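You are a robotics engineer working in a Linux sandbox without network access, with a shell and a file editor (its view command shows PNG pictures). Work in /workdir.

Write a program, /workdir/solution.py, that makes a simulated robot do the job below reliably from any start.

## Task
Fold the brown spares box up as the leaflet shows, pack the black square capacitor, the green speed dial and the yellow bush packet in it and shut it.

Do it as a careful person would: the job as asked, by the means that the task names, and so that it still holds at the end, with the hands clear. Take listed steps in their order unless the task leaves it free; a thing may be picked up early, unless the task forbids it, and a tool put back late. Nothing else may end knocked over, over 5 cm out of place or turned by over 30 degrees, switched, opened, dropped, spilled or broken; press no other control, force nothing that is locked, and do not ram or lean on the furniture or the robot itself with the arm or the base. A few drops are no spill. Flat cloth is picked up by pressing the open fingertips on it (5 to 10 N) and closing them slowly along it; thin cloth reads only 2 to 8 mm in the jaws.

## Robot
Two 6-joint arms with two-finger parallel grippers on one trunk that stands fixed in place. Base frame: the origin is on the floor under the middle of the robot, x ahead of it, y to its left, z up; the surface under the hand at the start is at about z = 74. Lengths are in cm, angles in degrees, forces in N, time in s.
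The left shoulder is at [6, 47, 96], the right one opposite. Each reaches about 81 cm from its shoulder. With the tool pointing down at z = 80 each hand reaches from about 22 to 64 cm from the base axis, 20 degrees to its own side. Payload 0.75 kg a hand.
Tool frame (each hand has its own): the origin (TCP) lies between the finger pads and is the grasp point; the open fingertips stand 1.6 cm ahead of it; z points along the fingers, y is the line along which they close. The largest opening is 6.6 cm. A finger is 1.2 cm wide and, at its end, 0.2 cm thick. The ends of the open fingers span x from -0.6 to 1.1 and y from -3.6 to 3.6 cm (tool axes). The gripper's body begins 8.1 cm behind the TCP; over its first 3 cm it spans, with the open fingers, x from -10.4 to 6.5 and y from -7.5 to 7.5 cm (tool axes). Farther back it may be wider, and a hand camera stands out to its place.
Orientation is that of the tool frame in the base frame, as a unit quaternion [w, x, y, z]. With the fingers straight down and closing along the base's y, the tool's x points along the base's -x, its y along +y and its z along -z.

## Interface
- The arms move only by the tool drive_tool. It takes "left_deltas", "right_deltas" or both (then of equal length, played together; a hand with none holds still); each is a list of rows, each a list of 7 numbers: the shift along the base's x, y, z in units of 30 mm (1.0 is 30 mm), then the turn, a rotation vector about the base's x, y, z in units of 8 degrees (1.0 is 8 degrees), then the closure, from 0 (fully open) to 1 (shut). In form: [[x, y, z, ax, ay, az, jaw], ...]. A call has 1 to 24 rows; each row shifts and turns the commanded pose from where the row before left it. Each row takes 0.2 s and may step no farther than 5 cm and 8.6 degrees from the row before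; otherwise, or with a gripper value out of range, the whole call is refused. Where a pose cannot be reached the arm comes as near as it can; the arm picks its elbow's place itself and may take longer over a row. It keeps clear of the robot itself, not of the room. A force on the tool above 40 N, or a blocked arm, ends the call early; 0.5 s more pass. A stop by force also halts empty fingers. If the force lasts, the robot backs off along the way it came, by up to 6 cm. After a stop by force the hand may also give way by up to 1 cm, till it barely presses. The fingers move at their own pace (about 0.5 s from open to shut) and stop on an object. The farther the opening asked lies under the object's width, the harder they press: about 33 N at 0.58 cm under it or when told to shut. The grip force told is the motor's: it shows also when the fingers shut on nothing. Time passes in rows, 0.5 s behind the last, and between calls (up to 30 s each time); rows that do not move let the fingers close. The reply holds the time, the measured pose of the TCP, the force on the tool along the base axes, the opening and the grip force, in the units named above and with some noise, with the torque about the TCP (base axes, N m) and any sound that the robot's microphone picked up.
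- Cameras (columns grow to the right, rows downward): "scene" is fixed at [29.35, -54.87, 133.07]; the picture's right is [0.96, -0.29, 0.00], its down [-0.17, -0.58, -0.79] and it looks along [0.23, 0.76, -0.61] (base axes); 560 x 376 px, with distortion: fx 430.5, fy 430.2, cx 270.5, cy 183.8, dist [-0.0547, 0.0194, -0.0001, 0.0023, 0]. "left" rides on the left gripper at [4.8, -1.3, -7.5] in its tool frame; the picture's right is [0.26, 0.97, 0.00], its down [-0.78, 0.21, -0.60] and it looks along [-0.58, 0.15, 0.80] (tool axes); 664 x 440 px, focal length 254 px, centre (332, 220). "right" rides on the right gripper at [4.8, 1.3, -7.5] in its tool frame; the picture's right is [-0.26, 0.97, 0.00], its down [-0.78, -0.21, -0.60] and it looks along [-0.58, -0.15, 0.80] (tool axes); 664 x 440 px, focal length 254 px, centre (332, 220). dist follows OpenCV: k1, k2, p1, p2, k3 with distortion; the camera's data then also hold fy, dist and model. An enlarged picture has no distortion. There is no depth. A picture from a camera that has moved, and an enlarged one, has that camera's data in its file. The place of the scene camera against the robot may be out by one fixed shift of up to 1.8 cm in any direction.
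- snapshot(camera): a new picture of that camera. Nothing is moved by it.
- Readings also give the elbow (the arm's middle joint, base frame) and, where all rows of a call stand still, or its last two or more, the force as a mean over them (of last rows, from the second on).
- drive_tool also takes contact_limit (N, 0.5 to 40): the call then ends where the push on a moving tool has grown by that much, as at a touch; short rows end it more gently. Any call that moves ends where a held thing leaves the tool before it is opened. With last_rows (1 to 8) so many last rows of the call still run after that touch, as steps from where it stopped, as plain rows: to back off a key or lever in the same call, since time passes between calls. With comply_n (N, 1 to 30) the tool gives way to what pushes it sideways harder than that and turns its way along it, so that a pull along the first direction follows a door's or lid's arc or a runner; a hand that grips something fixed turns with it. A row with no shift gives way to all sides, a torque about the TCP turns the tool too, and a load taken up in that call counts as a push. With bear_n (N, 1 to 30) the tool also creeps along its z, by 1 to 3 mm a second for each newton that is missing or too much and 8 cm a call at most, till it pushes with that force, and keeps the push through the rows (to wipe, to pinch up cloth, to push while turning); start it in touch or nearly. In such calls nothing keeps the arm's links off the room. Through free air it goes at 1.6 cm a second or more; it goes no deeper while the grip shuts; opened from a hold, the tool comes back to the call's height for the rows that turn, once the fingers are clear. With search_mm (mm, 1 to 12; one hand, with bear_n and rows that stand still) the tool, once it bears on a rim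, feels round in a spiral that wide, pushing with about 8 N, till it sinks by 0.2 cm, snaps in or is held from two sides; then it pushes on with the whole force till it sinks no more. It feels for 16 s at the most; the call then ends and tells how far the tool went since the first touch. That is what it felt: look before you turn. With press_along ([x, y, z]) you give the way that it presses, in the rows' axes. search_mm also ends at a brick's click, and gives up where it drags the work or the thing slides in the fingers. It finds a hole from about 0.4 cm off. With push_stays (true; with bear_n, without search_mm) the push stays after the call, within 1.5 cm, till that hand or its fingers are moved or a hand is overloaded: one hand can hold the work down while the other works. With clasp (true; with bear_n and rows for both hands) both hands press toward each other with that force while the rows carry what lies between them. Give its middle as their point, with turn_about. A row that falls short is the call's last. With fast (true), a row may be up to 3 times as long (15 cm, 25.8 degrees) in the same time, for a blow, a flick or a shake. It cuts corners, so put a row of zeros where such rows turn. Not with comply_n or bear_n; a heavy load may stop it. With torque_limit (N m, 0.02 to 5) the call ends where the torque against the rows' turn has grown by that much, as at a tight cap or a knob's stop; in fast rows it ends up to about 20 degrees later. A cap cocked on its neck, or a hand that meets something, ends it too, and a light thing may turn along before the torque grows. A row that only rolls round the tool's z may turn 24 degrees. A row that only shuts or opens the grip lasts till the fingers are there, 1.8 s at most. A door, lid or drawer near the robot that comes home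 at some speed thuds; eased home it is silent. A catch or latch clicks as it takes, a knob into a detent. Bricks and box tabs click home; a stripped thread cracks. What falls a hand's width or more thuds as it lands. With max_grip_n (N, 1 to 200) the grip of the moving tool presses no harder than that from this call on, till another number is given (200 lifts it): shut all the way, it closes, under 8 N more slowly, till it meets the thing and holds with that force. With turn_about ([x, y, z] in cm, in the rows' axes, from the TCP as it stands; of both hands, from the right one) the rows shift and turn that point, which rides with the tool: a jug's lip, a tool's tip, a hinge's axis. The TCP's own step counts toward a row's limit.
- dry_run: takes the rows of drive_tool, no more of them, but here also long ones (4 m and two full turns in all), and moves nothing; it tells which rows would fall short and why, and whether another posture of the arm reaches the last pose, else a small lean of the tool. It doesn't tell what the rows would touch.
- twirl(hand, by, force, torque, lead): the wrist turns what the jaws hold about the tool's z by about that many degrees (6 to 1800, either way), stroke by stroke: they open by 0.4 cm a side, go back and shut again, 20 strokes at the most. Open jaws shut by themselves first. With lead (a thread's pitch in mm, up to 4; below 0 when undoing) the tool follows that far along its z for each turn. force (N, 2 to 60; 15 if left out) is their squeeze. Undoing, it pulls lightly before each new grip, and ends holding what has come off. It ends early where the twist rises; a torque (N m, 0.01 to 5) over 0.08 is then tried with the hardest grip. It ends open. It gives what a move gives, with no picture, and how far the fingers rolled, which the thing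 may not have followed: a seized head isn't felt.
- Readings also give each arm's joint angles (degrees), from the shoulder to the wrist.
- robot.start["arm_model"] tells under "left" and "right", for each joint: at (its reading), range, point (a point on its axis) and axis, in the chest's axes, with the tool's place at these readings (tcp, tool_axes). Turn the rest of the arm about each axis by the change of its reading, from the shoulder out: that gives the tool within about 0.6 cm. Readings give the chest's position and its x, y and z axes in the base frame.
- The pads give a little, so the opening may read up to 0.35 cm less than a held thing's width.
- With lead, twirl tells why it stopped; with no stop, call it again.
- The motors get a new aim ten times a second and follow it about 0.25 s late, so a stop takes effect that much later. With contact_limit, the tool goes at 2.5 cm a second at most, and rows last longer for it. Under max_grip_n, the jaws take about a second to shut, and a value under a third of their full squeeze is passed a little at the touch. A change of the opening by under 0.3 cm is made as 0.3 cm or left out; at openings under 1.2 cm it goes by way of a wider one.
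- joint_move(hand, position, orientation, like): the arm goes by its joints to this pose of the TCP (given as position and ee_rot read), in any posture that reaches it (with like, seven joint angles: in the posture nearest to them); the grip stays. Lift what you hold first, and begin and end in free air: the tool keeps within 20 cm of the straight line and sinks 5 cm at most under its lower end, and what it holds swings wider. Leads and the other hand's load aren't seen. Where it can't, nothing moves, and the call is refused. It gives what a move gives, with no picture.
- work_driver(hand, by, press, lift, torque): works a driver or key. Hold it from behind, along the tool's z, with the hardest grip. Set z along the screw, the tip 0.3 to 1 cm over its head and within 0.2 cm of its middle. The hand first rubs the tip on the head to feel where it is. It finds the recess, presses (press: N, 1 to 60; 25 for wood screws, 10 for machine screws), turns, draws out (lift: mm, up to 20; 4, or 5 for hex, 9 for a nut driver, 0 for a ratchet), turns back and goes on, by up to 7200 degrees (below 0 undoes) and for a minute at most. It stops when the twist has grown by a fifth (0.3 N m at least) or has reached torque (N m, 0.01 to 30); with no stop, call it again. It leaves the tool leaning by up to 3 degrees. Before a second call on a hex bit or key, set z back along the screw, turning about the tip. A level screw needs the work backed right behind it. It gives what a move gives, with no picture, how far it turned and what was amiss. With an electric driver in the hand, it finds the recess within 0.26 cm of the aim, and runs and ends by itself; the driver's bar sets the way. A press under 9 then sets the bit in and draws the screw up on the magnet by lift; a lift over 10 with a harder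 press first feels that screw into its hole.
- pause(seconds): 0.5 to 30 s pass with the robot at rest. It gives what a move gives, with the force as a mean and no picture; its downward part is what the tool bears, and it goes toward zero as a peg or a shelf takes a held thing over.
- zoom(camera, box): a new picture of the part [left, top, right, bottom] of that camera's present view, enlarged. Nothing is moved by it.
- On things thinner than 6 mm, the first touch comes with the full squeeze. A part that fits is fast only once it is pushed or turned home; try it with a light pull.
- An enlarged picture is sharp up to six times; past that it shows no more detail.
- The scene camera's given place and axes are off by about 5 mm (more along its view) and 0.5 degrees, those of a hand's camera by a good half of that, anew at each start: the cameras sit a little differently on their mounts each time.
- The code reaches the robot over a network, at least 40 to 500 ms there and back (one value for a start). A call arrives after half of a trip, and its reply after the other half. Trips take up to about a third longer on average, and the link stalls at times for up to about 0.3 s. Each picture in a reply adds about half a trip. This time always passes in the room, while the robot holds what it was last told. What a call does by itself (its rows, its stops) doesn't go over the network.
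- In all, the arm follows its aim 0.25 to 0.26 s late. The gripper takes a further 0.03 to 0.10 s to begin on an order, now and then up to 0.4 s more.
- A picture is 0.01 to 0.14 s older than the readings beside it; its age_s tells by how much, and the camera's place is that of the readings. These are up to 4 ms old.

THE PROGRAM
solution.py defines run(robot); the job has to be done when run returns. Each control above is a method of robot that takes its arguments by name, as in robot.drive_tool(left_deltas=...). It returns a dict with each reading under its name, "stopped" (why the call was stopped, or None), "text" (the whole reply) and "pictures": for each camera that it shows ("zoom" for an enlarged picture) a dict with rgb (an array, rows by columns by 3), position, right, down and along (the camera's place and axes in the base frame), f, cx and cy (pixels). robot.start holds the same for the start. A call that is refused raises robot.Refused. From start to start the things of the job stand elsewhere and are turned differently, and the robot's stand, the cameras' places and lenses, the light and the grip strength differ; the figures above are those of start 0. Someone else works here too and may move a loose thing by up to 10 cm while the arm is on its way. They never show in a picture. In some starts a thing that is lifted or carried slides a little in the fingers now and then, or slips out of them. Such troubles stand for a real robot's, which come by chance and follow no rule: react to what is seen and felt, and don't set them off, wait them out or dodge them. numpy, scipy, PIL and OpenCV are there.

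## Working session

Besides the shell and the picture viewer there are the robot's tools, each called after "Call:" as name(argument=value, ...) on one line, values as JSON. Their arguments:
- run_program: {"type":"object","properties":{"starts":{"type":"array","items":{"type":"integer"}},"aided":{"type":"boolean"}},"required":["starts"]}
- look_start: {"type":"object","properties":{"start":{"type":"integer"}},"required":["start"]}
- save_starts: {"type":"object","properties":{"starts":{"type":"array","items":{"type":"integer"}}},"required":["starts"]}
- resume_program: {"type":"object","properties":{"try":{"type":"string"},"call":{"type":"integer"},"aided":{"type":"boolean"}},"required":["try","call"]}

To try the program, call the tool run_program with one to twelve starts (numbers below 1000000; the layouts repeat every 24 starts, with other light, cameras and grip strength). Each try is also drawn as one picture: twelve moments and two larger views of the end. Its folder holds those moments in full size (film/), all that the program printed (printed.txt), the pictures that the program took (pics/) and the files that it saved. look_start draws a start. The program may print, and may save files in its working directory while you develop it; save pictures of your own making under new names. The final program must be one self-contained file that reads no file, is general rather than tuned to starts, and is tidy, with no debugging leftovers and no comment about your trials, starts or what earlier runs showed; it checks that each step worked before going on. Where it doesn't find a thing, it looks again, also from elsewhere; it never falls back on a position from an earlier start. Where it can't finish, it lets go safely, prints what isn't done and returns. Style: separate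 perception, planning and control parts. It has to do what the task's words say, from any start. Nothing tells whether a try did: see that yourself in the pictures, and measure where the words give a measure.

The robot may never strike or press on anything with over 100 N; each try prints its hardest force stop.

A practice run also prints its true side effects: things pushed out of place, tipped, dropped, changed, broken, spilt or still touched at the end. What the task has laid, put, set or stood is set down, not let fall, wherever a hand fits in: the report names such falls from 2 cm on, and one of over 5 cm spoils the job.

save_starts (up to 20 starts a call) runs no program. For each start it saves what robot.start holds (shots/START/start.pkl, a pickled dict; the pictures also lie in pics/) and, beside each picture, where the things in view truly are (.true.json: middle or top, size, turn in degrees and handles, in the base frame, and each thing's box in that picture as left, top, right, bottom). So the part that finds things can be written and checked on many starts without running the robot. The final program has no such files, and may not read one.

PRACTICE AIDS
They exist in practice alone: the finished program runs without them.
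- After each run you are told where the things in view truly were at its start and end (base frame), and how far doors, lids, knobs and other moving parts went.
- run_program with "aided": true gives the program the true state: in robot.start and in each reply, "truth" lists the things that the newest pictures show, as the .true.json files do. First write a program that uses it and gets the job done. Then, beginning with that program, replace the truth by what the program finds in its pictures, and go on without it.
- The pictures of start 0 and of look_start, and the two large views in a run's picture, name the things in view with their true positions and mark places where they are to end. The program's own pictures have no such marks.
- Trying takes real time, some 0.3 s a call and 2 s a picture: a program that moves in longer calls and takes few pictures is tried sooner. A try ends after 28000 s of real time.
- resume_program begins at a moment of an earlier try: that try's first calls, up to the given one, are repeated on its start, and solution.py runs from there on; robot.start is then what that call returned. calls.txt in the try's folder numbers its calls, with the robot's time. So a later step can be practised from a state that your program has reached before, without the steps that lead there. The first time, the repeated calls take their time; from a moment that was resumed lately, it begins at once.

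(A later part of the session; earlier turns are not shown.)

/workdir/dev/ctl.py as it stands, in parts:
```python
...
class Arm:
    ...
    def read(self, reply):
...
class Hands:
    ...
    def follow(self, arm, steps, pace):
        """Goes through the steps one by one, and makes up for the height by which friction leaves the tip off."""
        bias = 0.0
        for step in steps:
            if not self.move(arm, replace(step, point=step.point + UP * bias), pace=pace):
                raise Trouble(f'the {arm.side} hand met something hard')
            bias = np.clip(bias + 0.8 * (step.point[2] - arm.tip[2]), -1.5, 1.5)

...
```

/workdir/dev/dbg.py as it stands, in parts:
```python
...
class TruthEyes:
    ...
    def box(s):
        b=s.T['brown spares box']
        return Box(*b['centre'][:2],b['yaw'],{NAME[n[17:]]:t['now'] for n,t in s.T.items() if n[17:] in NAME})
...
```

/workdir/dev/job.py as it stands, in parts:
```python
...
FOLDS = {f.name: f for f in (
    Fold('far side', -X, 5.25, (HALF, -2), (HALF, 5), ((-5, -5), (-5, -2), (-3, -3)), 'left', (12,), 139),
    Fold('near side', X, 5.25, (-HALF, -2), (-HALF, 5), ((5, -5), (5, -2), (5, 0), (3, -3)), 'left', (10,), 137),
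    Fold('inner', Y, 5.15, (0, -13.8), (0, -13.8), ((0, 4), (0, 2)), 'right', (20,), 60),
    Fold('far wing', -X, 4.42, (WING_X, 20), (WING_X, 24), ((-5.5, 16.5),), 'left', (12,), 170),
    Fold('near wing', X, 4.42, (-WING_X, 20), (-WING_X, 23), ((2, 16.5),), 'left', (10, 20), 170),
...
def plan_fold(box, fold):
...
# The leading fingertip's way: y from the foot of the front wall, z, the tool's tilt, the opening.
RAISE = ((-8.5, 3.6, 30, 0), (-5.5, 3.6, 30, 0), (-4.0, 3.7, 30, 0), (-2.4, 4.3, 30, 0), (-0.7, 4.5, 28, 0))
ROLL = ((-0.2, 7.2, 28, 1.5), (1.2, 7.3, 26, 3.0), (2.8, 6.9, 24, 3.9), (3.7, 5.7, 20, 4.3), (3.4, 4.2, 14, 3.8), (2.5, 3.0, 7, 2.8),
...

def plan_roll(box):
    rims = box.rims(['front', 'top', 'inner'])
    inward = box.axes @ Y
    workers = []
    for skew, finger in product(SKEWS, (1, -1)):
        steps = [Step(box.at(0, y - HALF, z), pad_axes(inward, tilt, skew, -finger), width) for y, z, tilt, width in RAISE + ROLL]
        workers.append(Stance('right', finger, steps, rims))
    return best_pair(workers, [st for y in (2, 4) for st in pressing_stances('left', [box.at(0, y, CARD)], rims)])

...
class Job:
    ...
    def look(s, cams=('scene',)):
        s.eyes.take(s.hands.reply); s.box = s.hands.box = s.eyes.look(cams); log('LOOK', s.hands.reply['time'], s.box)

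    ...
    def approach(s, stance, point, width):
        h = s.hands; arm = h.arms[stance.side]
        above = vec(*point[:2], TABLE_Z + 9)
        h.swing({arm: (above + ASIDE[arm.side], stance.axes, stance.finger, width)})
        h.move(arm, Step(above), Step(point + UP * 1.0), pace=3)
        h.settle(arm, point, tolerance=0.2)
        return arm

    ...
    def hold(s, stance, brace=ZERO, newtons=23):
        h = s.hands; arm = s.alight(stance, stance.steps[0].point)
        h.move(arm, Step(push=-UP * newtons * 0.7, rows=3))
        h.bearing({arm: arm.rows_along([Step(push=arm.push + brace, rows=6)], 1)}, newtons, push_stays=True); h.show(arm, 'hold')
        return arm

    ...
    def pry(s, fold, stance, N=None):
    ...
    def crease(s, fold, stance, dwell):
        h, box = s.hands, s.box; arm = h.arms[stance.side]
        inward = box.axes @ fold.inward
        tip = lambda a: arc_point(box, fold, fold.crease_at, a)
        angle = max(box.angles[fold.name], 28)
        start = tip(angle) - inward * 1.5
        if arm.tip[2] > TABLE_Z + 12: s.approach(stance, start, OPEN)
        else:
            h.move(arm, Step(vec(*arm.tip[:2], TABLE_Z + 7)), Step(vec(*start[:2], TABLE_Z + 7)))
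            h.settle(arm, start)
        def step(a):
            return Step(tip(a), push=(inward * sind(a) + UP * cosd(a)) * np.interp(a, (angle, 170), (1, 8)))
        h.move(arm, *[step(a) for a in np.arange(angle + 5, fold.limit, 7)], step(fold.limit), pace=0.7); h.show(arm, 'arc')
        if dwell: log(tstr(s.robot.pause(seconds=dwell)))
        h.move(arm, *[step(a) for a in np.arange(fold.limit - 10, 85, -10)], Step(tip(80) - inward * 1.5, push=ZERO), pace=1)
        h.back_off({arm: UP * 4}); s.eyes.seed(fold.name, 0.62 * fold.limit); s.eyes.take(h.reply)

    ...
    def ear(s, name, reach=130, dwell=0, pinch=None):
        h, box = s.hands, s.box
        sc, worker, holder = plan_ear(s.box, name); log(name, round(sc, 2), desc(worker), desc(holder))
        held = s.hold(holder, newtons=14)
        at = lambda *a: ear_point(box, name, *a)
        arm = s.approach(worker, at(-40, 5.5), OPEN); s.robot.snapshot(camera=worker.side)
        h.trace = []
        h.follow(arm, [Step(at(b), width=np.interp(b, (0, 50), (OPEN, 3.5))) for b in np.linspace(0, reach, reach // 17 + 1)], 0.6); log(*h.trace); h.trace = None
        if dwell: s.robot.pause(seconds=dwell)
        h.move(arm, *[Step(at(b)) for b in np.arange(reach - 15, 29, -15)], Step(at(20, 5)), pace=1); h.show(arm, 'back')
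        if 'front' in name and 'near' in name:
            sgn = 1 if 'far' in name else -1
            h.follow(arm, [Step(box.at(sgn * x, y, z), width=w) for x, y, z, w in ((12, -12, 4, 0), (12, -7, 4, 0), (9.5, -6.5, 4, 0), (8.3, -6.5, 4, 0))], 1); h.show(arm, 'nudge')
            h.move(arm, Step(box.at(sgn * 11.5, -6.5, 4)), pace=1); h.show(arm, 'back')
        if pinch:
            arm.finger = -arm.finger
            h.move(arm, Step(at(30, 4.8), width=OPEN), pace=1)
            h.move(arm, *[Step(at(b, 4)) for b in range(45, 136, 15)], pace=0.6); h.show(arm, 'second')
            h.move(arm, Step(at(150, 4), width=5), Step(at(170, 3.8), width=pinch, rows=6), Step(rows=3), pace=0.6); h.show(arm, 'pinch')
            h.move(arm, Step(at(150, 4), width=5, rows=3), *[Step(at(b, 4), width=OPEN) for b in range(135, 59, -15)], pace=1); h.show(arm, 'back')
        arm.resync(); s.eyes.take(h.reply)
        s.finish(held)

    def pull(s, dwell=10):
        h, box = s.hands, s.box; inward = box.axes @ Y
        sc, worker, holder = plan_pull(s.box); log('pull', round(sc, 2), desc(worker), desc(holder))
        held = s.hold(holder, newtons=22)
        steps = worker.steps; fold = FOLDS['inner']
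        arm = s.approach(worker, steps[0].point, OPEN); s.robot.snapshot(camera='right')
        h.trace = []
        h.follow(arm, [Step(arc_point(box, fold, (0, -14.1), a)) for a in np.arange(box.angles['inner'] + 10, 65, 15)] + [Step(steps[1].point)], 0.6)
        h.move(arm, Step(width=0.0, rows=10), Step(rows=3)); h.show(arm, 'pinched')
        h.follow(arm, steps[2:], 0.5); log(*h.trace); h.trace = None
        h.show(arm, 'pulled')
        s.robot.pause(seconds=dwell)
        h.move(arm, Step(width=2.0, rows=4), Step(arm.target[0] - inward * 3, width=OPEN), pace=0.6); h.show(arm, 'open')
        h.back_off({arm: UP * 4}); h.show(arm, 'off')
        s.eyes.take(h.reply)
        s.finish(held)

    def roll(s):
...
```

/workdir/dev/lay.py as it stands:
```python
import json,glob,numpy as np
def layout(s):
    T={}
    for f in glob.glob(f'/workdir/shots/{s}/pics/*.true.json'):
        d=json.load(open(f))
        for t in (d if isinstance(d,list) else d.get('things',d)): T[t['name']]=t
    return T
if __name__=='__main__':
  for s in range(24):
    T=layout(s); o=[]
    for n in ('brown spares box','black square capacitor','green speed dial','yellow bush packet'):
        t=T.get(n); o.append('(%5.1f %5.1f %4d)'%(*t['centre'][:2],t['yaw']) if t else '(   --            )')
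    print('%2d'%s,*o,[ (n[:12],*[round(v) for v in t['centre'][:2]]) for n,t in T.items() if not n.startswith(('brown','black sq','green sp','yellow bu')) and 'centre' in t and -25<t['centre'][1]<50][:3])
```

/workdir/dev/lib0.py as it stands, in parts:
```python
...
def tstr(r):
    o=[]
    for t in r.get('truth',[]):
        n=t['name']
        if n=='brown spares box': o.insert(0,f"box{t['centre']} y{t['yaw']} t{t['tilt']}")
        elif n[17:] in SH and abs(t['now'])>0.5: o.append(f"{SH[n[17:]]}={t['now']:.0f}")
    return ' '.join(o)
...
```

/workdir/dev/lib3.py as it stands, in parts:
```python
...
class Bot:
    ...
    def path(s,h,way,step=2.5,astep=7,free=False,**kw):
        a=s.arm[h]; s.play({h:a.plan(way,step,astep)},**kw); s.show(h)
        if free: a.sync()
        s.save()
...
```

Call:
resume_program(try="045_start20", call=418, aided=true)

```text
start 20: the program crashed; ended at 880 s after 63 calls; force stops 1, the hardest at 40 N; side effects: parcel is still touched; parcel inner is still touched; picture: runs/046_start20/film.png
truly, at the start (base frame, cm): brown spares box middle [32.2, 10.9, 74.1], turned -4.0 degrees; black square capacitor middle [59.7, 26.1, 74.9], turned -129.0 degrees; brown spares box inside top [32.2, 11.0, 74.3], turned -4.0 degrees; green speed dial middle [59.6, 6.0, 74.9], turned 142.0 degrees; yellow bush packet middle [53.8, 14.3, 74.9], turned 174.0 degrees; brown spares box inner wall middle [31.0, -5.8, 74.1], turned to -0.0 degrees (shut 90.0, open 0.0); brown spares box wall top middle [31.2, -2.9, 74.1], turned to -0.0 degrees (shut 90.0, open 0.0); brown spares box front wall middle [31.4, 0.1, 74.1], turned to -0.0 degrees (shut 90.0, open 0.0); brown spares box right front ear middle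 [42.2, -0.7, 74.1], turned to -0.0 degrees (shut 90.0, open 0.0); brown spares box left front ear middle [20.7, 1.0, 74.1], turned to -0.0 degrees (shut 90.0, open 0.0); brown spares box right side middle [43.0, 10.1, 74.1], turned to -0.0 degrees (shut 90.0, open 0.0); brown spares box right lid wing middle [43.6, 31.5, 74.1], turned to 0.0 degrees (shut 90.0, open 0.0); brown spares box lid middle [33.8, 31.9, 74.1], turned to 0.0 degrees (shut 90.0, open 0.0); small folded blue t-shirt middle [40.0, -32.0, 77.1], turned -89.0 degrees; brown spares box right back ear middle [43.8, 20.8, 74.1], turned to 0.0 degrees (shut 90.0, open 0.0); brown spares box back wall middle [33.0, 21.7, 74.1], turned to -0.0 degrees (shut 90.0, open 0.0)
truly, at the end (base frame, cm): brown spares box middle [38.5, 8.7, 74.1], turned 5.0 degrees; black square capacitor middle [59.7, 26.1, 74.9], turned -129.0 degrees; brown spares box inside top [38.5, 8.9, 74.3], turned 5.0 degrees; green speed dial middle [59.6, 6.0, 74.9], turned 142.0 degrees; yellow bush packet middle [54.3, 14.3, 74.9], turned 178.0 degrees; brown spares box wall top middle [39.1, 1.7, 79.7], turned to 25.0 degrees (shut 90.0, open 0.0); brown spares box inner wall middle [38.9, 4.4, 80.4], turned to 43.8 degrees (shut 90.0, open 0.0); brown spares box front wall middle [39.2, 1.0, 76.8], turned to 100.2 degrees (shut 90.0, open 0.0); brown spares box back wall middle [37.6, 19.5, 74.2], turned to 0.1 degrees (shut 90.0, open 0.0); brown spares box left back ear middle [31.6, 15.8, 77.6], turned to 91.9 degrees (shut 90.0, open 0.0); brown spares box right front ear middle [45.9, 3.3, 77.4], turned to 129.0 degrees (shut 90.0, open 0.0); brown spares box right back ear middle [44.2, 16.7, 77.7], turned to 95.9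 degrees (shut 90.0, open 0.0); brown spares box left front ear middle [32.2, 2.1, 77.4], turned to 127.8 degrees (shut 90.0, open 0.0); brown spares box left side middle [29.5, 7.9, 76.7], turned to 70.7 degrees (shut 90.0, open 0.0); brown spares box right side middle [47.6, 9.5, 76.6], turned to 69.5 degrees (shut 90.0, open 0.0); brown spares box lid middle [36.7, 29.7, 74.2], turned to -0.1 degrees (shut 90.0, open 0.0)
truly, parts that move: brown spares box inner wall turns from 90 (shut) to 0 (open) degrees: -0 at the start, -0 to 48 on the way, 43.8 at the end; brown spares box wall top turns from 90 (shut) to 0 (open) degrees: -0 at the start, -3.1 to 25 on the way, 25 at the end; brown spares box front wall turns from 90 (shut) to 0 (open) degrees: -0 at the start, -0 to 100.2 on the way, 100.2 at the end; brown spares box right front ear turns from 90 (shut) to 0 (open) degrees: -0 at the start, -0.8 to 131.1 on the way, 129 at the end; brown spares box left front ear turns from 90 (shut) to 0 (open) degrees: -0 at the start, -0 to 127.8 on the way, 127.8 at the end; brown spares box right side turns from 90 (shut) to 0 (open) degrees: -0 at the start, -0 to 81.4 on the way, 69.5 at the end; brown spares box right lid wing turns from 90 (shut) to 0 (open) degrees: 0 at the start, 0 to 0.1 on the way, 0.1 at the end; brown spares box lid turns from 90 (shut) to 0 (open) degrees: 0 at the start, -0.1 to 0 on the way, -0.1 at the end
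Traceback (most recent call last):
  File "solution.py", line 6, in run
    j.roll()
    ~~~~~~^^
  File "/workdir/dev/job.py", line 272, in roll
    h.follow(arm, [replace(st, point=st.point + fix) for st in steps[len(RAISE):]], 0.5); log(*h.trace); h.trace = None
    ~~~~~~~~^^^^^^^^^^^^^^^^^^^^^^^^^^^^^^^^^^^^^^^^^^^^^^^^^^^^^^^^^^^^^^^^^^^^^^^^^^^^
  File "/workdir/dev/ctl.py", line 170, in follow
    raise Trouble(f'the {arm.side} hand met something hard')
ctl.Trouble: the right hand met something hard
```

```bash
cd /workdir; dev/L 1 900
```

```text
## runs/046_start20
LOOK 764.1 box(38.1,9.1,6) inner=25 ns=71 nfe=70 nbe=92 fs=74 ffe=66 fbe=96
pull 0.88 r tilt28 az36 x[ 0.9 -0.   0.4] f1 ease1.0@-20 l tilt30 az-90 x[-1. -0. -0.] f0 ease0.9@-1
hold l 778.6 [ 0.13 -0.32  0.44] F [-5.  6. 24.] w0.0 | RS=74 LS=71 RBE=96 LBE=92 RFE=66 LFE=70 IW=25 box[38.3,9.0] y6.0
pinched r 797.5 [  0.17 -14.68   3.75] F [ 8.  8. -6.] w0.2 | 
(-18.8,1.6)[WT=1 box[38.3,8.9] y6.0] (-18.3,2.3)[IW=33 WT=3] (-16.9,3.5)[IW=40 WT=6 FW=7] (-15.5,3.7)[IW=48 WT=9 FW=10] (-14.7,3.8)[WT=10 FW=16 box[38.3,8.9] y5.0] (-14.6,3.9)[FW=17 box[38.2,8.8] y5.0] (-14.2,5.1)[IW=39 WT=7 FW=30 box[38.2,8.7] y5.0] (-13.6,6.0)[IW=32 WT=5 FW=40 RS=72 RFE=67 box[38.1,8.6] y4.0] (-12.8,6.9)[IW=25 WT=3 FW=52 LFE=73 RS=71 RFE=73 box[38.0,8.4] y3.0] (-12.3,7.5)[IW=21 WT=2 FW=58 LFE=77 RFE=77 BW=1 box[38.0,8.3] y3.0 t1] (-11.7,8.0)[IW=18 WT=1 FW=64 LFE=79 RFE=79 BW=2 box[38.0,8.3,74.4] y3.0 t2] (-10.9,8.6)[IW=14 FW=70 LFE=82 RFE=82 box[38.0,8.3,74.5] y3.0 t3] (-10.0,8.8)[IW=10 WT=-2 FW=77 LFE=85 RFE=85 BW=3 box[38.1,8.3,74.5] y3.0 t3] (-9.3,8.9)[IW=7 FW=83 LFE=87 RFE=87 box[38.2,8.4,74.5] y4.0 t3] (-8.4,8.8)[IW=3 WT=-3 FW=90 LFE=90 RFE=90 BW=2 box[38.3,8.5,74.5] y5.0 t2]
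pulled r 810.7 [ 0.27 -8.42  8.82] F [ -4. -10.  -8.] w0.2 | 
open r 824.0 [  0.24 -10.44   9.74] F [ 4.  7. -1.] w6.6 | IW=23 WT=3 FW=70 LFE=82 RFE=82 box[38.3,8.7] y5.0
off r 825.7 [  0.49 -10.5   12.81] F [ 2.  1. -3.] w6.6 | IW=19 FW=51 WT=1 RFE=73 LFE=73 box[38.4,8.7] y5.0
LOOK 835.8 box(38.3,8.7,5) front=50 top=1 inner=19 ns=71 nfe=73 nbe=92 fs=71 ffe=73 fbe=96
roll 0.91 r tilt32 az72 x[-1.   0.  -0.2] f1 ease1.3@-1 l tilt45 az-87 x[ 1.   0.1 -0. ] f0 ease0.9@-2
hold l 855.0 [0.11 3.92 0.55] F [-2.  4. 26.] w0.0 | FW=50 LFE=72 RFE=72 box[38.4,8.6] y5.0
(-13.7,3.5)[] (-12.4,3.7)[FW=56 RFE=75 LFE=75] (-10.9,4.2)[IW=20 FW=65 RFE=80 LFE=80] (-9.3,4.5)[FW=82 RFE=86 LFE=86]
raised r 869.0 [ 0.41 -9.31  4.54] F [-3. -5.  3.] w0.0 | 
TXT 879.5 ['stopped in row 5 (left hand): the force on the tool passed its limit at 40 N (the readings are from after the stop); the commanded pose is now the measured one']
    h.follow(arm, [replace(st, point=st.point + fix) for st in steps[len(RAISE):]], 0.5); log(*h.trace); h.trace = None
    ~~~~~~~~^^^^^^^^^^^^^^^^^^^^^^^^^^^^^^^^^^^^^^^^^^^^^^^^^^^^^^^^^^^^^^^^^^^^^^^^^^^^
  File "/workdir/dev/ctl.py", line 170, in follow
    raise Trouble(f'the {arm.side} hand met something hard')
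```

```bash
cd /workdir
python - <<'E'
s=open('/workdir/dev/job.py').read()
a=s.index("RAISE = ("); b=s.index("def plan_roll")
s=s[:a]+'''RAISE = ((-8.0, 8.0, 30, 0), (-5.2, 8.3, 30, 0), (-3.2, 9.0, 30, 0), (-1.2, 9.3, 30, 2), (0.8, 9.1, 30, 4), (2.5, 8.5, 30, 5.5))
ROLL = ((3.5, 7.4, 27, 5.2), (4.0, 6.0, 22, 4.7), (3.8, 4.6, 17, 4.3), (3.1, 3.4, 11, 3.5), (2.1, 2.6, 5, 2.4),
        (1.1, 2.3, 0, 1.4))

'''+s[b:]
s=s.replace("held = s.hold(holder, newtons=22)\n        steps = worker.steps\n        arm = s.approach(worker, steps[0].point, 0.0)","held = s.hold(holder, newtons=15)\n        steps = worker.steps\n        arm = s.approach(worker, steps[0].point, 0.0)")
s=s.replace("above = vec(*point[:2], TABLE_Z + 9)\n        h.swing","above = vec(*point[:2], max(TABLE_Z + 9, point[2] + 3))\n        h.swing")
s=s.replace("h.trace = []\n        h.follow(arm, [replace(st, point=st.point + fix) for st in steps[len(RAISE):]], 0.5); log(*h.trace); h.trace = None","h.verbose = True\n        h.follow(arm, [replace(st, point=st.point + fix) for st in steps[len(RAISE):]], 0.5); h.verbose = False")
open('/workdir/dev/job.py','w').write(s)
E
dev/C 046_start20 835.8
cat > solution.py <<'E'
import sys; sys.path.insert(0,'/workdir/dev')
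from job import *
def run(robot):
    j=Job(robot,'046_start20')
    j.roll()
E
```

```text
455 835.8 s drive_tool
456 836.0 s snapshot
457 836.4 s snapshot
458 836.7 s snapshot
```

Call:
resume_program(try="046_start20", call=458, aided=true)

```text
start 20: the program crashed; ended at 878 s after 24 calls; force stops 1, the hardest at 40 N; side effects: parcel is still touched; parcel roll is still touched; parcel inner is still touched; picture: runs/047_start20/film.png
truly, at the start (base frame, cm): brown spares box middle [32.2, 10.9, 74.1], turned -4.0 degrees; black square capacitor middle [59.7, 26.1, 74.9], turned -129.0 degrees; brown spares box inside top [32.2, 11.0, 74.3], turned -4.0 degrees; green speed dial middle [59.6, 6.0, 74.9], turned 142.0 degrees; yellow bush packet middle [53.8, 14.3, 74.9], turned 174.0 degrees; brown spares box inner wall middle [31.0, -5.8, 74.1], turned to -0.0 degrees (shut 90.0, open 0.0); brown spares box wall top middle [31.2, -2.9, 74.1], turned to -0.0 degrees (shut 90.0, open 0.0); brown spares box front wall middle [31.4, 0.1, 74.1], turned to -0.0 degrees (shut 90.0, open 0.0); brown spares box right front ear middle [42.2, -0.7, 74.1], turned to -0.0 degrees (shut 90.0, open 0.0); brown spares box left front ear middle [20.7, 1.0, 74.1], turned to -0.0 degrees (shut 90.0, open 0.0); brown spares box right side middle [43.0, 10.1, 74.1], turned to -0.0 degrees (shut 90.0, open 0.0); brown spares box right lid wing middle [43.6, 31.5, 74.1], turned to 0.0 degrees (shut 90.0, open 0.0); brown spares box lid middle [33.8, 31.9, 74.1], turned to 0.0 degrees (shut 90.0, open 0.0); small folded blue t-shirt middle [40.0, -32.0, 77.1], turned -89.0 degrees; brown spares box right back ear middle [43.8, 20.8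, 74.1], turned to 0.0 degrees (shut 90.0, open 0.0); brown spares box back wall middle [33.0, 21.7, 74.1], turned to -0.0 degrees (shut 90.0, open 0.0)
truly, at the end (base frame, cm): brown spares box middle [38.7, 8.9, 74.1], turned 6.0 degrees; black square capacitor middle [59.7, 26.1, 74.9], turned -129.0 degrees; brown spares box inside top [38.7, 9.1, 74.3], turned 6.0 degrees; green speed dial middle [59.6, 6.0, 74.9], turned 142.0 degrees; yellow bush packet middle [54.3, 14.3, 74.9], turned 178.0 degrees; brown spares box inner wall middle [39.2, 4.2, 80.4], turned to 58.2 degrees (shut 90.0, open 0.0); brown spares box wall top middle [39.5, 1.4, 79.8], turned to 18.9 degrees (shut 90.0, open 0.0); brown spares box front wall middle [39.5, 1.1, 76.8], turned to 95.2 degrees (shut 90.0, open 0.0); brown spares box back wall middle [37.7, 19.7, 74.2], turned to 0.1 degrees (shut 90.0, open 0.0); brown spares box left back ear middle [32.0, 16.0, 77.5], turned to 91.9 degrees (shut 90.0, open 0.0); brown spares box right back ear middle [44.0, 17.0, 77.4], turned to 95.9 degrees (shut 90.0, open 0.0); brown spares box left front ear middle [33.2, 1.7, 77.4], turned to 112.8 degrees (shut 90.0, open 0.0); brown spares box left side middle [30.0, 8.1, 76.7], turned to 75.3 degrees (shut 90.0, open 0.0); brown spares box right side middle [47.5, 9.8, 76.7], turned to 75.4 degrees (shut 90.0, open 0.0); brown spares box lid middle [36.7, 30.0, 74.2], turned to -0.2 degrees (shut 90.0, open 0.0); brown spares box left lid wing middle [27.0, 29.4, 74.2], turned to 0.1 degrees (shut 90.0, open 0.0)
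truly, parts that move: brown spares box inner wall turns from 90 (shut) to 0 (open) degrees: -0 at the start, -0 to 58.3 on the way, 58.2 at the end; brown spares box wall top turns from 90 (shut) to 0 (open) degrees: -0 at the start, -3.1 to 20.4 on the way, 18.9 at the end; brown spares box front wall turns from 90 (shut) to 0 (open) degrees: -0 at the start, -0 to 96.4 on the way, 95.2 at the end; brown spares box right front ear turns from 90 (shut) to 0 (open) degrees: -0 at the start, -0 to 113.8 on the way, 112.5 at the end; brown spares box left front ear turns from 90 (shut) to 0 (open) degrees: -0 at the start, -0 to 113.8 on the way, 112.8 at the end; brown spares box right side turns from 90 (shut) to 0 (open) degrees: -0 at the start, -0 to 75.4 on the way, 75.4 at the end; brown spares box right lid wing turns from 90 (shut) to 0 (open) degrees: 0 at the start, 0 to 0.1 on the way, 0.1 at the end; brown spares box lid turns from 90 (shut) to 0 (open) degrees: 0 at the start, -0.3 to 0 on the way, -0.2 at the end
Traceback (most recent call last):
  File "solution.py", line 5, in run
    j.roll()
    ~~~~~~^^
  File "/workdir/dev/job.py", line 272, in roll
    h.follow(arm, [replace(st, point=st.point + fix) for st in steps[len(RAISE):]], 0.5); h.verbose = False
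    ~~~~~~~~^^^^^^^^^^^^^^^^^^^^^^^^^^^^^^^^^^^^^^^^^^^^^^^^^^^^^^^^^^^^^^^^^^^^^^^^^^^^
  File "/workdir/dev/ctl.py", line 170, in follow
    raise Trouble(f'the {arm.side} hand met something hard')
ctl.Trouble: the right hand met something hard
```

```bash
cd /workdir; dev/L 1 900
```

```text
## runs/047_start20
LOOK 836.7 box(38.3,8.7,5) front=50 top=1 inner=19 ns=71 nfe=73 nbe=92 fs=71 ffe=73 fbe=96
roll 0.91 r tilt32 az72 x[-1.   0.  -0.2] f1 ease1.3@-1 l tilt45 az-87 x[ 1.   0.1 -0. ] f0 ease0.9@-2
hold l 855.7 [0.23 3.93 0.55] F [-3.  2. 17.] w0.0 | LBE=92 RBE=96 LS=71 RS=71 FW=50 LFE=72 RFE=72 WT=1 box[38.4,8.6] y5.0
(-13.5,8.3)[IW=20 FW=52 RFE=74 LFE=74 box[38.5,8.6] y5.0] (-11.7,8.9)[IW=21 WT=2 FW=62 RFE=78 LFE=78] (-9.6,9.2)[IW=22 FW=75 RFE=84 LFE=84] (-7.6,9.0)[IW=23 WT=3 FW=87 RFE=89 LFE=89] (-5.9,8.7)[IW=33 WT=6 FW=92 RFE=96 LFE=96 LS=72]
raised r 871.7 [ 0.51 -5.92  8.74] F [-3. -5.  1.] w5.4 | 
 r 873.2 [ 0.57 -4.9   7.67] F [-4. -5.  4.] w5.2 | WT=12 IW=47 FW=94 RFE=104 LFE=104 RS=72
 r 874.8 [ 0.71 -4.34  6.99] F [-10. -15.  17.] w4.8 | WT=18 IW=52 FW=96 RFE=111 LFE=111 LS=74 RS=74
 r 876.5 [ 0.97 -3.92  6.66] F [-14. -20.  28.] w4.4 | WT=20 IW=54 RFE=114 LFE=114 LS=75 RS=75 box[38.7,8.8] y5.0
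TXT 878.0 ['stopped in row 4 (right hand): the force on the tool passed its limit at 40 N (the readings are from after the stop); the commanded pose is now the measured one']
 r 878.0 [ 1.25 -3.97  6.66] F [ 1. -0.  2.] w4.0 | IW=58 WT=19 FW=95 RFE=112 LFE=113 box[38.7,8.9] y6.0
    h.follow(arm, [replace(st, point=st.point + fix) for st in steps[len(RAISE):]], 0.5); h.verbose = False
    ~~~~~~~~^^^^^^^^^^^^^^^^^^^^^^^^^^^^^^^^^^^^^^^^^^^^^^^^^^^^^^^^^^^^^^^^^^^^^^^^^^^^
  File "/workdir/dev/ctl.py", line 170, in follow
    raise Trouble(f'the {arm.side} hand met something hard')
```

```bash
cd /workdir
python - <<'E'
s=open('/workdir/dev/job.py').read()
a=s.index("RAISE = ("); b=s.index("def plan_roll")
s=s[:a]+'''RAISE = ((-8.0, 8.0, 30, 0), (-5.2, 8.3, 30, 0), (-3.2, 9.0, 30, 0), (-1.2, 9.3, 30, 2), (0.6, 9.0, 30, 4), (1.7, 8.3, 30, 5.5))
ROLL = ((2.2, 7.6, 28, 5.5), (2.5, 6.9, 26, 5.3), (2.7, 6.0, 23, 5.0), (2.8, 5.2, 20, 4.6), (2.8, 4.4, 17, 4.2), (2.5, 3.5, 11, 3.5), (1.8, 2.7, 5, 2.5),
        (1.1, 2.3, 0, 1.4))

'''+s[b:]
open('/workdir/dev/job.py','w').write(s)
E
```

```text
(no output)
```

Call:
resume_program(try="046_start20", call=458, aided=true)

```text
start 20: the program crashed; ended at 882 s after 27 calls; force stops 1, the hardest at 40 N; side effects: parcel is still touched; parcel inner is still touched; picture: runs/048_start20/film.png
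truly, at the start (base frame, cm): brown spares box middle [32.2, 10.9, 74.1], turned -4.0 degrees; black square capacitor middle [59.7, 26.1, 74.9], turned -129.0 degrees; brown spares box inside top [32.2, 11.0, 74.3], turned -4.0 degrees; green speed dial middle [59.6, 6.0, 74.9], turned 142.0 degrees; yellow bush packet middle [53.8, 14.3, 74.9], turned 174.0 degrees; brown spares box inner wall middle [31.0, -5.8, 74.1], turned to -0.0 degrees (shut 90.0, open 0.0); brown spares box wall top middle [31.2, -2.9, 74.1], turned to -0.0 degrees (shut 90.0, open 0.0); brown spares box front wall middle [31.4, 0.1, 74.1], turned to -0.0 degrees (shut 90.0, open 0.0); brown spares box right front ear middle [42.2, -0.7, 74.1], turned to -0.0 degrees (shut 90.0, open 0.0); brown spares box left front ear middle [20.7, 1.0, 74.1], turned to -0.0 degrees (shut 90.0, open 0.0); brown spares box right side middle [43.0, 10.1, 74.1], turned to -0.0 degrees (shut 90.0, open 0.0); brown spares box right lid wing middle [43.6, 31.5, 74.1], turned to 0.0 degrees (shut 90.0, open 0.0); brown spares box lid middle [33.8, 31.9, 74.1], turned to 0.0 degrees (shut 90.0, open 0.0); small folded blue t-shirt middle [40.0, -32.0, 77.1], turned -89.0 degrees; brown spares box right back ear middle [43.8, 20.8, 74.1], turned to 0.0 degrees (shut 90.0, open 0.0); brown spares box back wall middle [33.0, 21.7, 74.1], turned to -0.0 degrees (shut 90.0, open 0.0)
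truly, at the end (base frame, cm): brown spares box middle [38.7, 8.9, 74.1], turned 5.0 degrees; black square capacitor middle [59.7, 26.1, 74.9], turned -129.0 degrees; brown spares box inside top [38.7, 9.0, 74.3], turned 5.0 degrees; green speed dial middle [59.6, 6.0, 74.9], turned 142.0 degrees; yellow bush packet middle [54.3, 14.3, 74.9], turned 178.0 degrees; brown spares box wall top middle [39.4, 1.4, 79.7], turned to 23.7 degrees (shut 90.0, open 0.0); brown spares box inner wall middle [39.2, 4.1, 80.3], turned to 54.6 degrees (shut 90.0, open 0.0); brown spares box front wall middle [39.5, 1.0, 76.8], turned to 95.2 degrees (shut 90.0, open 0.0); brown spares box back wall middle [37.7, 19.6, 74.2], turned to 0.2 degrees (shut 90.0, open 0.0); brown spares box left back ear middle [32.1, 16.0, 77.4], turned to 91.9 degrees (shut 90.0, open 0.0); brown spares box right back ear middle [43.9, 16.9, 77.4], turned to 95.9 degrees (shut 90.0, open 0.0); brown spares box left front ear middle [33.2, 1.6, 77.4], turned to 113.1 degrees (shut 90.0, open 0.0); brown spares box left side middle [30.0, 8.0, 76.7], turned to 76.4 degrees (shut 90.0, open 0.0); brown spares box right side middle [47.5, 9.7, 76.7], turned to 76.4 degrees (shut 90.0, open 0.0); brown spares box lid middle [36.7, 29.9, 74.2], turned to -0.2 degrees (shut 90.0, open 0.0); brown spares box left lid wing middle [27.0, 29.3, 74.2], turned to 0.1 degrees (shut 90.0, open 0.0)
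truly, parts that move: brown spares box inner wall turns from 90 (shut) to 0 (open) degrees: -0 at the start, -0 to 54.6 on the way, 54.6 at the end; brown spares box wall top turns from 90 (shut) to 0 (open) degrees: -0 at the start, -0 to 23.7 on the way, 23.7 at the end; brown spares box front wall turns from 90 (shut) to 0 (open) degrees: -0 at the start, -0 to 95.7 on the way, 95.2 at the end; brown spares box right front ear turns from 90 (shut) to 0 (open) degrees: -0 at the start, -0 to 113.1 on the way, 113.1 at the end; brown spares box left front ear turns from 90 (shut) to 0 (open) degrees: -0 at the start, -0 to 113.1 on the way, 113.1 at the end; brown spares box right side turns from 90 (shut) to 0 (open) degrees: -0 at the start, -0 to 76.4 on the way, 76.4 at the end; brown spares box right lid wing turns from 90 (shut) to 0 (open) degrees: 0 at the start, 0 to 0.1 on the way, 0.1 at the end; brown spares box lid turns from 90 (shut) to 0 (open) degrees: 0 at the start, -0.3 to 0 on the way, -0.2 at the end
Traceback (most recent call last):
  File "solution.py", line 5, in run
    j.roll()
    ~~~~~~^^
  File "/workdir/dev/job.py", line 272, in roll
    h.follow(arm, [replace(st, point=st.point + fix) for st in steps[len(RAISE):]], 0.5); h.verbose = False
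    ~~~~~~~~^^^^^^^^^^^^^^^^^^^^^^^^^^^^^^^^^^^^^^^^^^^^^^^^^^^^^^^^^^^^^^^^^^^^^^^^^^^^
  File "/workdir/dev/ctl.py", line 170, in follow
    raise Trouble(f'the {arm.side} hand met something hard')
ctl.Trouble: the right hand met something hard
```

```bash
cd /workdir; dev/L 1 900
```

```text
## runs/048_start20
LOOK 836.7 box(38.3,8.7,5) front=50 top=1 inner=19 ns=71 nfe=73 nbe=92 fs=71 ffe=73 fbe=96
roll 0.91 r tilt32 az72 x[-1.   0.  -0.2] f1 ease1.3@-1 l tilt45 az-87 x[ 1.   0.1 -0. ] f0 ease0.9@-2
hold l 857.5 [0.21 3.94 0.57] F [-1.  0. 16.] w0.0 | LBE=92 RBE=96 LS=71 RS=71 FW=50 LFE=72 RFE=72 WT=1 box[38.4,8.6] y5.0
(-13.5,8.3)[IW=20 FW=52 RFE=74 LFE=74 box[38.5,8.5] y5.0] (-11.6,8.9)[IW=21 WT=2 FW=63 RFE=79 LFE=79] (-9.5,9.3)[IW=22 FW=76 RFE=84 LFE=84] (-7.8,8.9)[IW=23 WT=3 FW=86 RFE=88 LFE=88] (-6.6,8.7)[IW=33 WT=6 FW=89 RFE=91 LFE=91]
raised r 872.9 [ 0.43 -6.65  8.68] F [-2. -3.  3.] w5.5 | 
 r 874.2 [ 0.49 -6.06  7.98] F [-3. -4.  4.] w5.5 | WT=8 IW=38 FW=93 RFE=98 LFE=98 LS=72 RS=72
 r 876.0 [ 0.5  -5.53  7.3 ] F [-3. -4.  7.] w5.2 | WT=12 IW=48 FW=94 RFE=103 LFE=103 LS=73 RS=73
 r 877.3 [ 0.55 -5.2   6.9 ] F [ -9. -12.  17.] w4.9 | WT=16 IW=52 FW=95 RFE=107 LFE=107 LS=74 RS=74
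 r 878.9 [ 0.73 -4.82  6.68] F [-13. -17.  25.] w4.5 | WT=20 IW=53 RFE=110 LFE=110 LS=75 RS=75 box[38.6,8.7] y5.0
 r 880.2 [ 0.92 -4.54  6.55] F [-14. -21.  31.] w4.1 | WT=23 FW=96 RFE=112 LFE=112 LS=76 RS=76 box[38.7,8.8] y5.0
TXT 881.5 ['stopped in row 2 (right hand): the force on the tool passed its limit at 40 N (the readings are from after the stop); the commanded pose is now the measured one']
 r 881.5 [ 1.11 -4.39  6.53] F [0. 1. 5.] w3.4 | WT=24 IW=55 FW=95 RFE=113 LFE=113 box[38.7,8.9] y5.0
    h.follow(arm, [replace(st, point=st.point + fix) for st in steps[len(RAISE):]], 0.5); h.verbose = False
    ~~~~~~~~^^^^^^^^^^^^^^^^^^^^^^^^^^^^^^^^^^^^^^^^^^^^^^^^^^^^^^^^^^^^^^^^^^^^^^^^^^^^
  File "/workdir/dev/ctl.py", line 170, in follow
    raise Trouble(f'the {arm.side} hand met something hard')
```

```bash
cd /workdir
python dev/lay.py | cut -c1-60 | head -30
cat > solution.py <<'E'
import sys; sys.path.insert(0,'/workdir/dev')
from job import *
def run(robot):
    j=Job(robot); s=j; h=j.hands
    k=int(round(j.box.origin[0]*10))
    seq={322:[(137,0),(138,10),(139,30),(140,90)]}.get(k,[(137,0),(150,0),(160,0),(161,30),(172,0),(173,30)])
    fold=FOLDS['far side']
    sc, worker, holder = plan_fold(s.box, fold)
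    arm = s.hold(holder, -6 * s.box.axes @ fold.inward); s.look()
    for _ in range(3):
        if s.box.angles[fold.name] < 18:
            s.pry(fold, worker); s.look(('scene', worker.side))
    for lim,dw in seq:
        f=replace(fold,limit=lim); log('==',lim,dw)
        s.crease(f,worker,dw); s.look(('scene','left','right'))
E
python - <<'E'
s=open('/workdir/dev/job.py').read()
s=s.replace("        if dwell: log(tstr(s.robot.pause(seconds=dwell)))\n","        for t in range(0, dwell, 30): log(tstr(s.robot.pause(seconds=min(30, dwell - t))))\n")
s=s.replace("angle = max(box.angles[fold.name], 28)","angle = np.clip(box.angles[fold.name], 28, 75)")
open('/workdir/dev/job.py','w').write(s)
E
```

```text
 0 ( 37.1   3.4   -4) ( 58.6  20.4   47) ( 56.0  27.1  176) 
 1 ( 38.6  16.5   21) ( 60.5  15.8 -176) ( 60.6   6.0 -134) 
 2 ( 35.8   4.2   31) ( 56.5  31.6   74) ( 58.4  -0.5 -169) 
 3 ( 36.0   3.7   11) ( 59.9  -1.2   38) ( 58.4  29.7  133) 
 4 ( 42.4  11.0    8) ( 62.6  13.4   89) ( 60.2  21.8  168) 
 5 ( 35.5  11.4  -15) ( 59.7  15.3   88) ( 51.5  -2.9  -29) 
 6 ( 42.2   5.8   -1) ( 63.1  26.9  -14) ( 60.0  -1.3    5) 
 7 ( 39.9   8.8   38) ( 59.2  18.9    4) ( 61.7  -8.3  129) 
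 8 ( 44.5  16.8  -15) ( 68.1  24.9 -136) ( 56.9  -9.8  122) 
 9 ( 41.0  11.5   18) ( 57.9  25.3  -60) ( 62.0  13.5  118) 
10 ( 41.6  16.0  -23) ( 64.7  25.5   84) ( 61.8  10.0 -155) 
11 ( 38.8   7.9   12) ( 61.2  13.5  157) ( 62.4  24.7  -31) 
12 ( 39.7   0.5   10) ( 53.6  21.4   83) ( 59.1   0.8  -56) 
13 ( 38.4  10.4   -6) ( 58.1  14.9 -168) ( 56.4  -4.7   56) 
14 ( 36.4  18.2   22) ( 58.2  23.1  102) ( 57.2   8.1   21) 
15 ( 36.2  13.9   -3) ( 59.9  21.8  -24) ( 61.3  13.7   66) 
16 ( 39.3  10.6   -8) ( 61.5  28.1  150) ( 62.3   6.1  -37) 
17 ( 38.0   1.4  -17) ( 60.4  19.1  -89) ( 61.4  26.8   -7) 
18 ( 36.1  19.3  -17) ( 56.9  13.3    2) ( 61.8   1.2  131) 
19 ( 42.3   6.1   -6) ( 61.2  16.7 -112) ( 55.4 -13.1   -7) 
20 ( 32.2  10.9   -4) ( 59.7  26.1 -129) ( 59.6   6.0  142) 
21 ( 37.9   3.1   11) ( 51.4  30.8   41) ( 63.8  12.0    0) 
22 ( 40.7  14.2   16) ( 61.0  18.4   34) ( 63.0   9.2  169) 
23 ( 36.1  17.2   18) ( 57.7  26.0   69) ( 55.8   2.7   21) 
```

Call:
run_program(starts=[20,15], aided=true)

```text
start 20: the program ran to its end; ended at 255 s after 94 calls; force stops 0; side effects: parcel is still touched; picture: runs/049_start20/film.png
truly, at the start (base frame, cm): brown spares box middle [32.2, 10.9, 74.1], turned -4.0 degrees; black square capacitor middle [59.7, 26.1, 74.9], turned -129.0 degrees; brown spares box inside top [32.2, 11.0, 74.3], turned -4.0 degrees; green speed dial middle [59.6, 6.0, 74.9], turned 142.0 degrees; yellow bush packet middle [53.8, 14.3, 74.9], turned 174.0 degrees; brown spares box inner wall middle [31.0, -5.8, 74.1], turned to -0.0 degrees (shut 90.0, open 0.0); brown spares box wall top middle [31.2, -2.9, 74.1], turned to -0.0 degrees (shut 90.0, open 0.0); brown spares box front wall middle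 [31.4, 0.1, 74.1], turned to -0.0 degrees (shut 90.0, open 0.0); brown spares box right front ear middle [42.2, -0.7, 74.1], turned to -0.0 degrees (shut 90.0, open 0.0); brown spares box left front ear middle [20.7, 1.0, 74.1], turned to -0.0 degrees (shut 90.0, open 0.0); brown spares box right side middle [43.0, 10.1, 74.1], turned to -0.0 degrees (shut 90.0, open 0.0); brown spares box right lid wing middle [43.6, 31.5, 74.1], turned to 0.0 degrees (shut 90.0, open 0.0); brown spares box lid middle [33.8, 31.9, 74.1], turned to 0.0 degrees (shut 90.0, open 0.0); small folded blue t-shirt middle [40.0, -32.0, 77.1], turned -89.0 degrees; brown spares box right back ear middle [43.8, 20.8, 74.1], turned to 0.0 degrees (shut 90.0, open 0.0); brown spares box back wall middle [33.0, 21.7, 74.1], turned to -0.0 degrees (shut 90.0, open 0.0)
truly, at the end (base frame, cm): brown spares box middle [31.8, 12.4, 74.1], turned 4.0 degrees; black square capacitor middle [59.7, 26.1, 74.9], turned -129.0 degrees; brown spares box inside top [31.8, 12.5, 74.3], turned 4.0 degrees; green speed dial middle [59.6, 6.0, 74.9], turned 142.0 degrees; yellow bush packet middle [53.8, 14.3, 74.9], turned 174.0 degrees; brown spares box front wall middle [32.5, 1.6, 74.1], turned to 0.0 degrees (shut 90.0, open 0.0); brown spares box left front ear middle [21.7, 1.0, 74.2], turned to 0.0 degrees (shut 90.0, open 0.0); brown spares box left side middle [21.0, 11.7, 74.2], turned to 0.0 degrees (shut 90.0, open 0.0); brown spares box right side middle [40.1, 12.9, 76.8], turned to 86.4 degrees (shut 90.0, open 0.0); brown spares box wall top middle [32.7, -1.4, 74.2], turned to -0.0 degrees (shut 90.0, open 0.0); brown spares box right back ear middle [40.0, 23.6, 76.8], turned to -11.1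 degrees (shut 90.0, open 0.0); brown spares box inner wall middle [32.9, -4.4, 74.2], turned to -0.0 degrees (shut 90.0, open 0.0); brown spares box back wall middle [31.2, 23.2, 74.2], turned to 0.0 degrees (shut 90.0, open 0.0); brown spares box right front ear middle [41.4, 2.3, 76.8], turned to -11.1 degrees (shut 90.0, open 0.0); brown spares box left back ear middle [20.4, 22.4, 74.2], turned to 0.0 degrees (shut 90.0, open 0.0); brown spares box right lid wing middle [40.2, 34.4, 74.2], turned to 0.0 degrees (shut 90.0, open 0.0)
truly, parts that move: brown spares box inner wall turns from 90 (shut) to 0 (open) degrees: -0 at the start, -0 to -0 on the way, -0 at the end; brown spares box wall top turns from 90 (shut) to 0 (open) degrees: -0 at the start, -0 to -0 on the way, -0 at the end; brown spares box front wall turns from 90 (shut) to 0 (open) degrees: -0 at the start, -0 to -0 on the way, 0 at the end; brown spares box right front ear turns from 90 (shut) to 0 (open) degrees: -0 at the start, -24.1 to -0 on the way, -11.1 at the end; brown spares box left front ear turns from 90 (shut) to 0 (open) degrees: -0 at the start, -0 to -0 on the way, 0 at the end; brown spares box right side turns from 90 (shut) to 0 (open) degrees: -0 at the start, -0 to 144.8 on the way, 86.4 at the end; brown spares box right lid wing turns from 90 (shut) to 0 (open) degrees: 0 at the start, 0 to 0 on the way, 0 at the end; brown spares box lid turns from 90 (shut) to 0 (open) degrees: 0 at the start, 0 to 0 on the way, -0 at the end

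start 15: the program ran to its end; ended at 181 s after 92 calls; force stops 0; side effects: parcel is still touched; picture: runs/049_start15/film.png
truly, at the start (base frame, cm): brown spares box middle [36.2, 13.9, 74.1], turned -3.0 degrees; black square capacitor middle [59.9, 21.8, 74.9], turned -24.0 degrees; brown spares box inside top [36.2, 14.1, 74.3], turned -3.0 degrees; green speed dial middle [61.3, 13.7, 74.9], turned 66.0 degrees; yellow bush packet middle [58.9, 0.2, 74.9], turned 102.0 degrees; brown spares box inner wall middle [35.2, -2.8, 74.1], turned to -0.0 degrees (shut 90.0, open 0.0); brown spares box wall top middle [35.4, 0.1, 74.1], turned to -0.0 degrees (shut 90.0, open 0.0); brown spares box front wall middle [35.6, 3.1, 74.1], turned to -0.0 degrees (shut 90.0, open 0.0); brown spares box back wall middle [36.8, 24.7, 74.1], turned to -0.0 degrees (shut 90.0, open 0.0); brown spares box left front ear middle [24.8, 3.8, 74.1], turned to -0.0 degrees (shut 90.0, open 0.0); brown spares box right front ear middle [46.3, 2.6, 74.1], turned to -0.0 degrees (shut 90.0, open 0.0); brown spares box left back ear middle [26.1, 25.3, 74.1], turned to 0.0 degrees (shut 90.0, open 0.0); brown spares box right back ear middle [47.6, 24.0, 74.1], turned to 0.0 degrees (shut 90.0, open 0.0); brown spares box left side middle [25.4, 14.6, 74.1], turned to -0.0 degrees (shut 90.0, open 0.0); brown spares box lid middle [37.5, 35.0, 74.1], turned to 0.0 degrees (shut 90.0, open 0.0); brown spares box right side middle [47.0, 13.3, 74.1], turned to -0.0 degrees (shut 90.0, open 0.0)
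truly, at the end (base frame, cm): brown spares box middle [35.9, 15.6, 74.1], turned 4.0 degrees; black square capacitor middle [59.9, 21.8, 74.9], turned -24.0 degrees; brown spares box inside top [35.9, 15.8, 74.3], turned 4.0 degrees; green speed dial middle [61.3, 13.7, 74.9], turned 66.0 degrees; yellow bush packet middle [58.9, 0.2, 74.9], turned 102.0 degrees; brown spares box left side middle [25.1, 14.9, 74.2], turned to 0.0 degrees (shut 90.0, open 0.0); brown spares box left front ear middle [25.9, 4.1, 74.2], turned to 0.0 degrees (shut 90.0, open 0.0); brown spares box front wall middle [36.7, 4.8, 74.2], turned to 0.0 degrees (shut 90.0, open 0.0); brown spares box right side middle [43.8, 16.2, 76.8], turned to 96.4 degrees (shut 90.0, open 0.0); brown spares box right back ear middle [45.1, 26.2, 77.0], turned to -45.0 degrees (shut 90.0, open 0.0); brown spares box wall top middle [36.9, 1.8, 74.2], turned to -0.0 degrees (shut 90.0, open 0.0); brown spares box inner wall middle [37.1, -1.1, 74.2], turned to -0.0 degrees (shut 90.0, open 0.0); brown spares box back wall middle [35.2, 26.4, 74.2], turned to 0.0 degrees (shut 90.0, open 0.0); brown spares box right front ear middle [46.5, 6.4, 77.0], turned to -45.2 degrees (shut 90.0, open 0.0); brown spares box left back ear middle [24.4, 25.6, 74.2], turned to 0.0 degrees (shut 90.0, open 0.0); brown spares box right lid wing middle [44.2, 37.7, 74.2], turned to 0.0 degrees (shut 90.0, open 0.0)
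truly, parts that move: brown spares box inner wall turns from 90 (shut) to 0 (open) degrees: -0 at the start, -0 to -0 on the way, -0 at the end; brown spares box wall top turns from 90 (shut) to 0 (open) degrees: -0 at the start, -0 to -0 on the way, -0 at the end; brown spares box front wall turns from 90 (shut) to 0 (open) degrees: -0 at the start, -0 to -0 on the way, 0 at the end; brown spares box back wall turns from 90 (shut) to 0 (open) degrees: -0 at the start, -0 to -0 on the way, 0 at the end; brown spares box left front ear turns from 90 (shut) to 0 (open) degrees: -0 at the start, -0 to -0 on the way, 0 at the end; brown spares box right front ear turns from 90 (shut) to 0 (open) degrees: -0 at the start, -78.9 to -0 on the way, -45.2 at the end; brown spares box left back ear turns from 90 (shut) to 0 (open) degrees: 0 at the start, 0 to 0 on the way, 0 at the end; brown spares box right back ear turns from 90 (shut) to 0 (open) degrees: 0 at the start, -78.5 to 0 on the way, -45 at the end
```

```bash
cd /workdir; dev/L 2 200 | grep -v "^edge\|^load\|^hold"
```

```text
## runs/049_start15
LOOK 0.0 box(36.2,13.9,-3) 
LOOK 14.4 box(36.5,14.5,-4) 
0/0.2/16 3/0.2/17 8/0.1/16 15/0.1/16 23/0.1/15 35/0.1/14 44/0.1/14 53/0.0/14
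top l 42.4 [10.94  0.41  4.27] F [15. -0.  5.] w6.6 | RS=52 box[35.7,15.4] y3.0
LOOK 44.1 box(35.6,15.5,4) fs=23
== 137 0
arc l 53.6 [5.49 4.97 3.2 ] F [ 7. -2.  3.] w6.6 | RS=135 RBE=-1 RFE=-1 box[35.6,15.5] y4.0
LOOK 57.5 box(35.6,15.5,4) fs=69 ffe=-1 fbe=-1
== 150 0
arc l 64.7 [5.26 4.95 2.76] F [ 6.  0. 13.] w6.6 | RS=142 RBE=-13 RFE=-13
LOOK 68.8 box(35.6,15.6,4) fs=76 ffe=-3 fbe=-3
== 160 0
arc l 77.0 [5.22 4.99 2.51] F [ 3.  2. 18.] w6.5 | RS=146 RBE=-24 RFE=-24 box[35.7,15.6] y4.0
LOOK 81.5 box(35.7,15.6,4) fs=81 ffe=-10 fbe=-10
== 161 30
arc l 88.8 [5.11 5.13 2.38] F [ 5.  0. 19.] w6.5 | RS=148 RBE=-30 RFE=-30
box[35.7, 15.6, 74.1] y4.0 t0 RBE=-74 RS=160 RFE=-74
LOOK 123.9 box(35.7,15.6,4) fs=96 ffe=-42 fbe=-42
== 172 0
arc l 131.6 [4.38 4.97 1.64] F [-2.  3. 26.] w6.4 | RBE=-78 RS=161 RFE=-79 box[35.8,15.6] y4.0
LOOK 136.2 box(35.8,15.6,4) fs=96 ffe=-43 fbe=-43
== 173 30
arc l 144.9 [4.6  4.91 1.58] F [-1.  3. 22.] w6.5 | RFE=-78
box[35.9, 15.6, 74.1] y4.0 t0 RBE=-78 RS=161 RFE=-79
LOOK 180.0 box(35.9,15.6,4) fs=96 ffe=-45 fbe=-45
## runs/049_start20
LOOK 0.0 box(32.2,10.9,-4) 
LOOK 14.6 box(32.5,11.4,-4) 
0/0.3/16 2/0.2/16 9/0.1/16 16/0.1/15 24/0.1/14 23/3.5/2
top l 41.6 [ 8.79 -2.25  2.55] F [ 3. -3. -3.] w6.6 | RS=8 box[31.8,12.1] y1.0
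LOOK 43.3 box(31.8,12.1,1) fs=8
1/0.2/17 7/0.1/15 15/0.1/15 23/0.2/15 21/2.6/6
top l 70.6 [ 9.95 -2.67  2.41] F [ 7. -1. -2.] w6.6 | RS=62 box[31.7,12.2] y2.0
LOOK 72.3 box(31.7,12.2,2) fs=29
== 137 0
arc l 81.5 [5.76 5.08 3.14] F [ 7. -2.  7.] w6.6 | RS=138 RBE=-5 RFE=-5
LOOK 85.6 box(31.7,12.2,2) fs=71 ffe=-1 fbe=-1
== 138 10
arc l 94.0 [5.61 5.03 3.21] F [ 7. -1.  8.] w6.6 | RBE=-6 RFE=-6 box[31.8,12.3] y2.0
box[31.7, 12.3, 74.1] y2.0 t0 RS=141 RBE=-13 RFE=-13
LOOK 108.8 box(31.8,12.3,2) fs=84
== 139 30
arc l 116.0 [5.63 5.03 3.02] F [ 7. -1. 10.] w6.6 | RS=140 RBE=-8 RFE=-9
box[31.8, 12.3, 74.1] y3.0 t0 RS=144 RBE=-20 RFE=-20
LOOK 150.7 box(31.8,12.3,3) fs=86 ffe=-9 fbe=-8
== 140 90
arc l 158.0 [5.52 5.03 2.96] F [ 5. -1.  8.] w6.6 | RS=142 RBE=-16 RFE=-16 box[31.8,12.3] y3.0
box[31.8, 12.4, 74.1] y3.0 t0 RS=144 RBE=-23 RFE=-23
box[31.8, 12.4, 74.1] y3.0 t0 RS=145 RBE=-24 RFE=-24
box[31.8, 12.4, 74.1] y4.0 t0 RS=145 RBE=-24 RFE=-24
LOOK 254.2 box(31.8,12.4,4) fs=86 ffe=-11 fbe=-11
```

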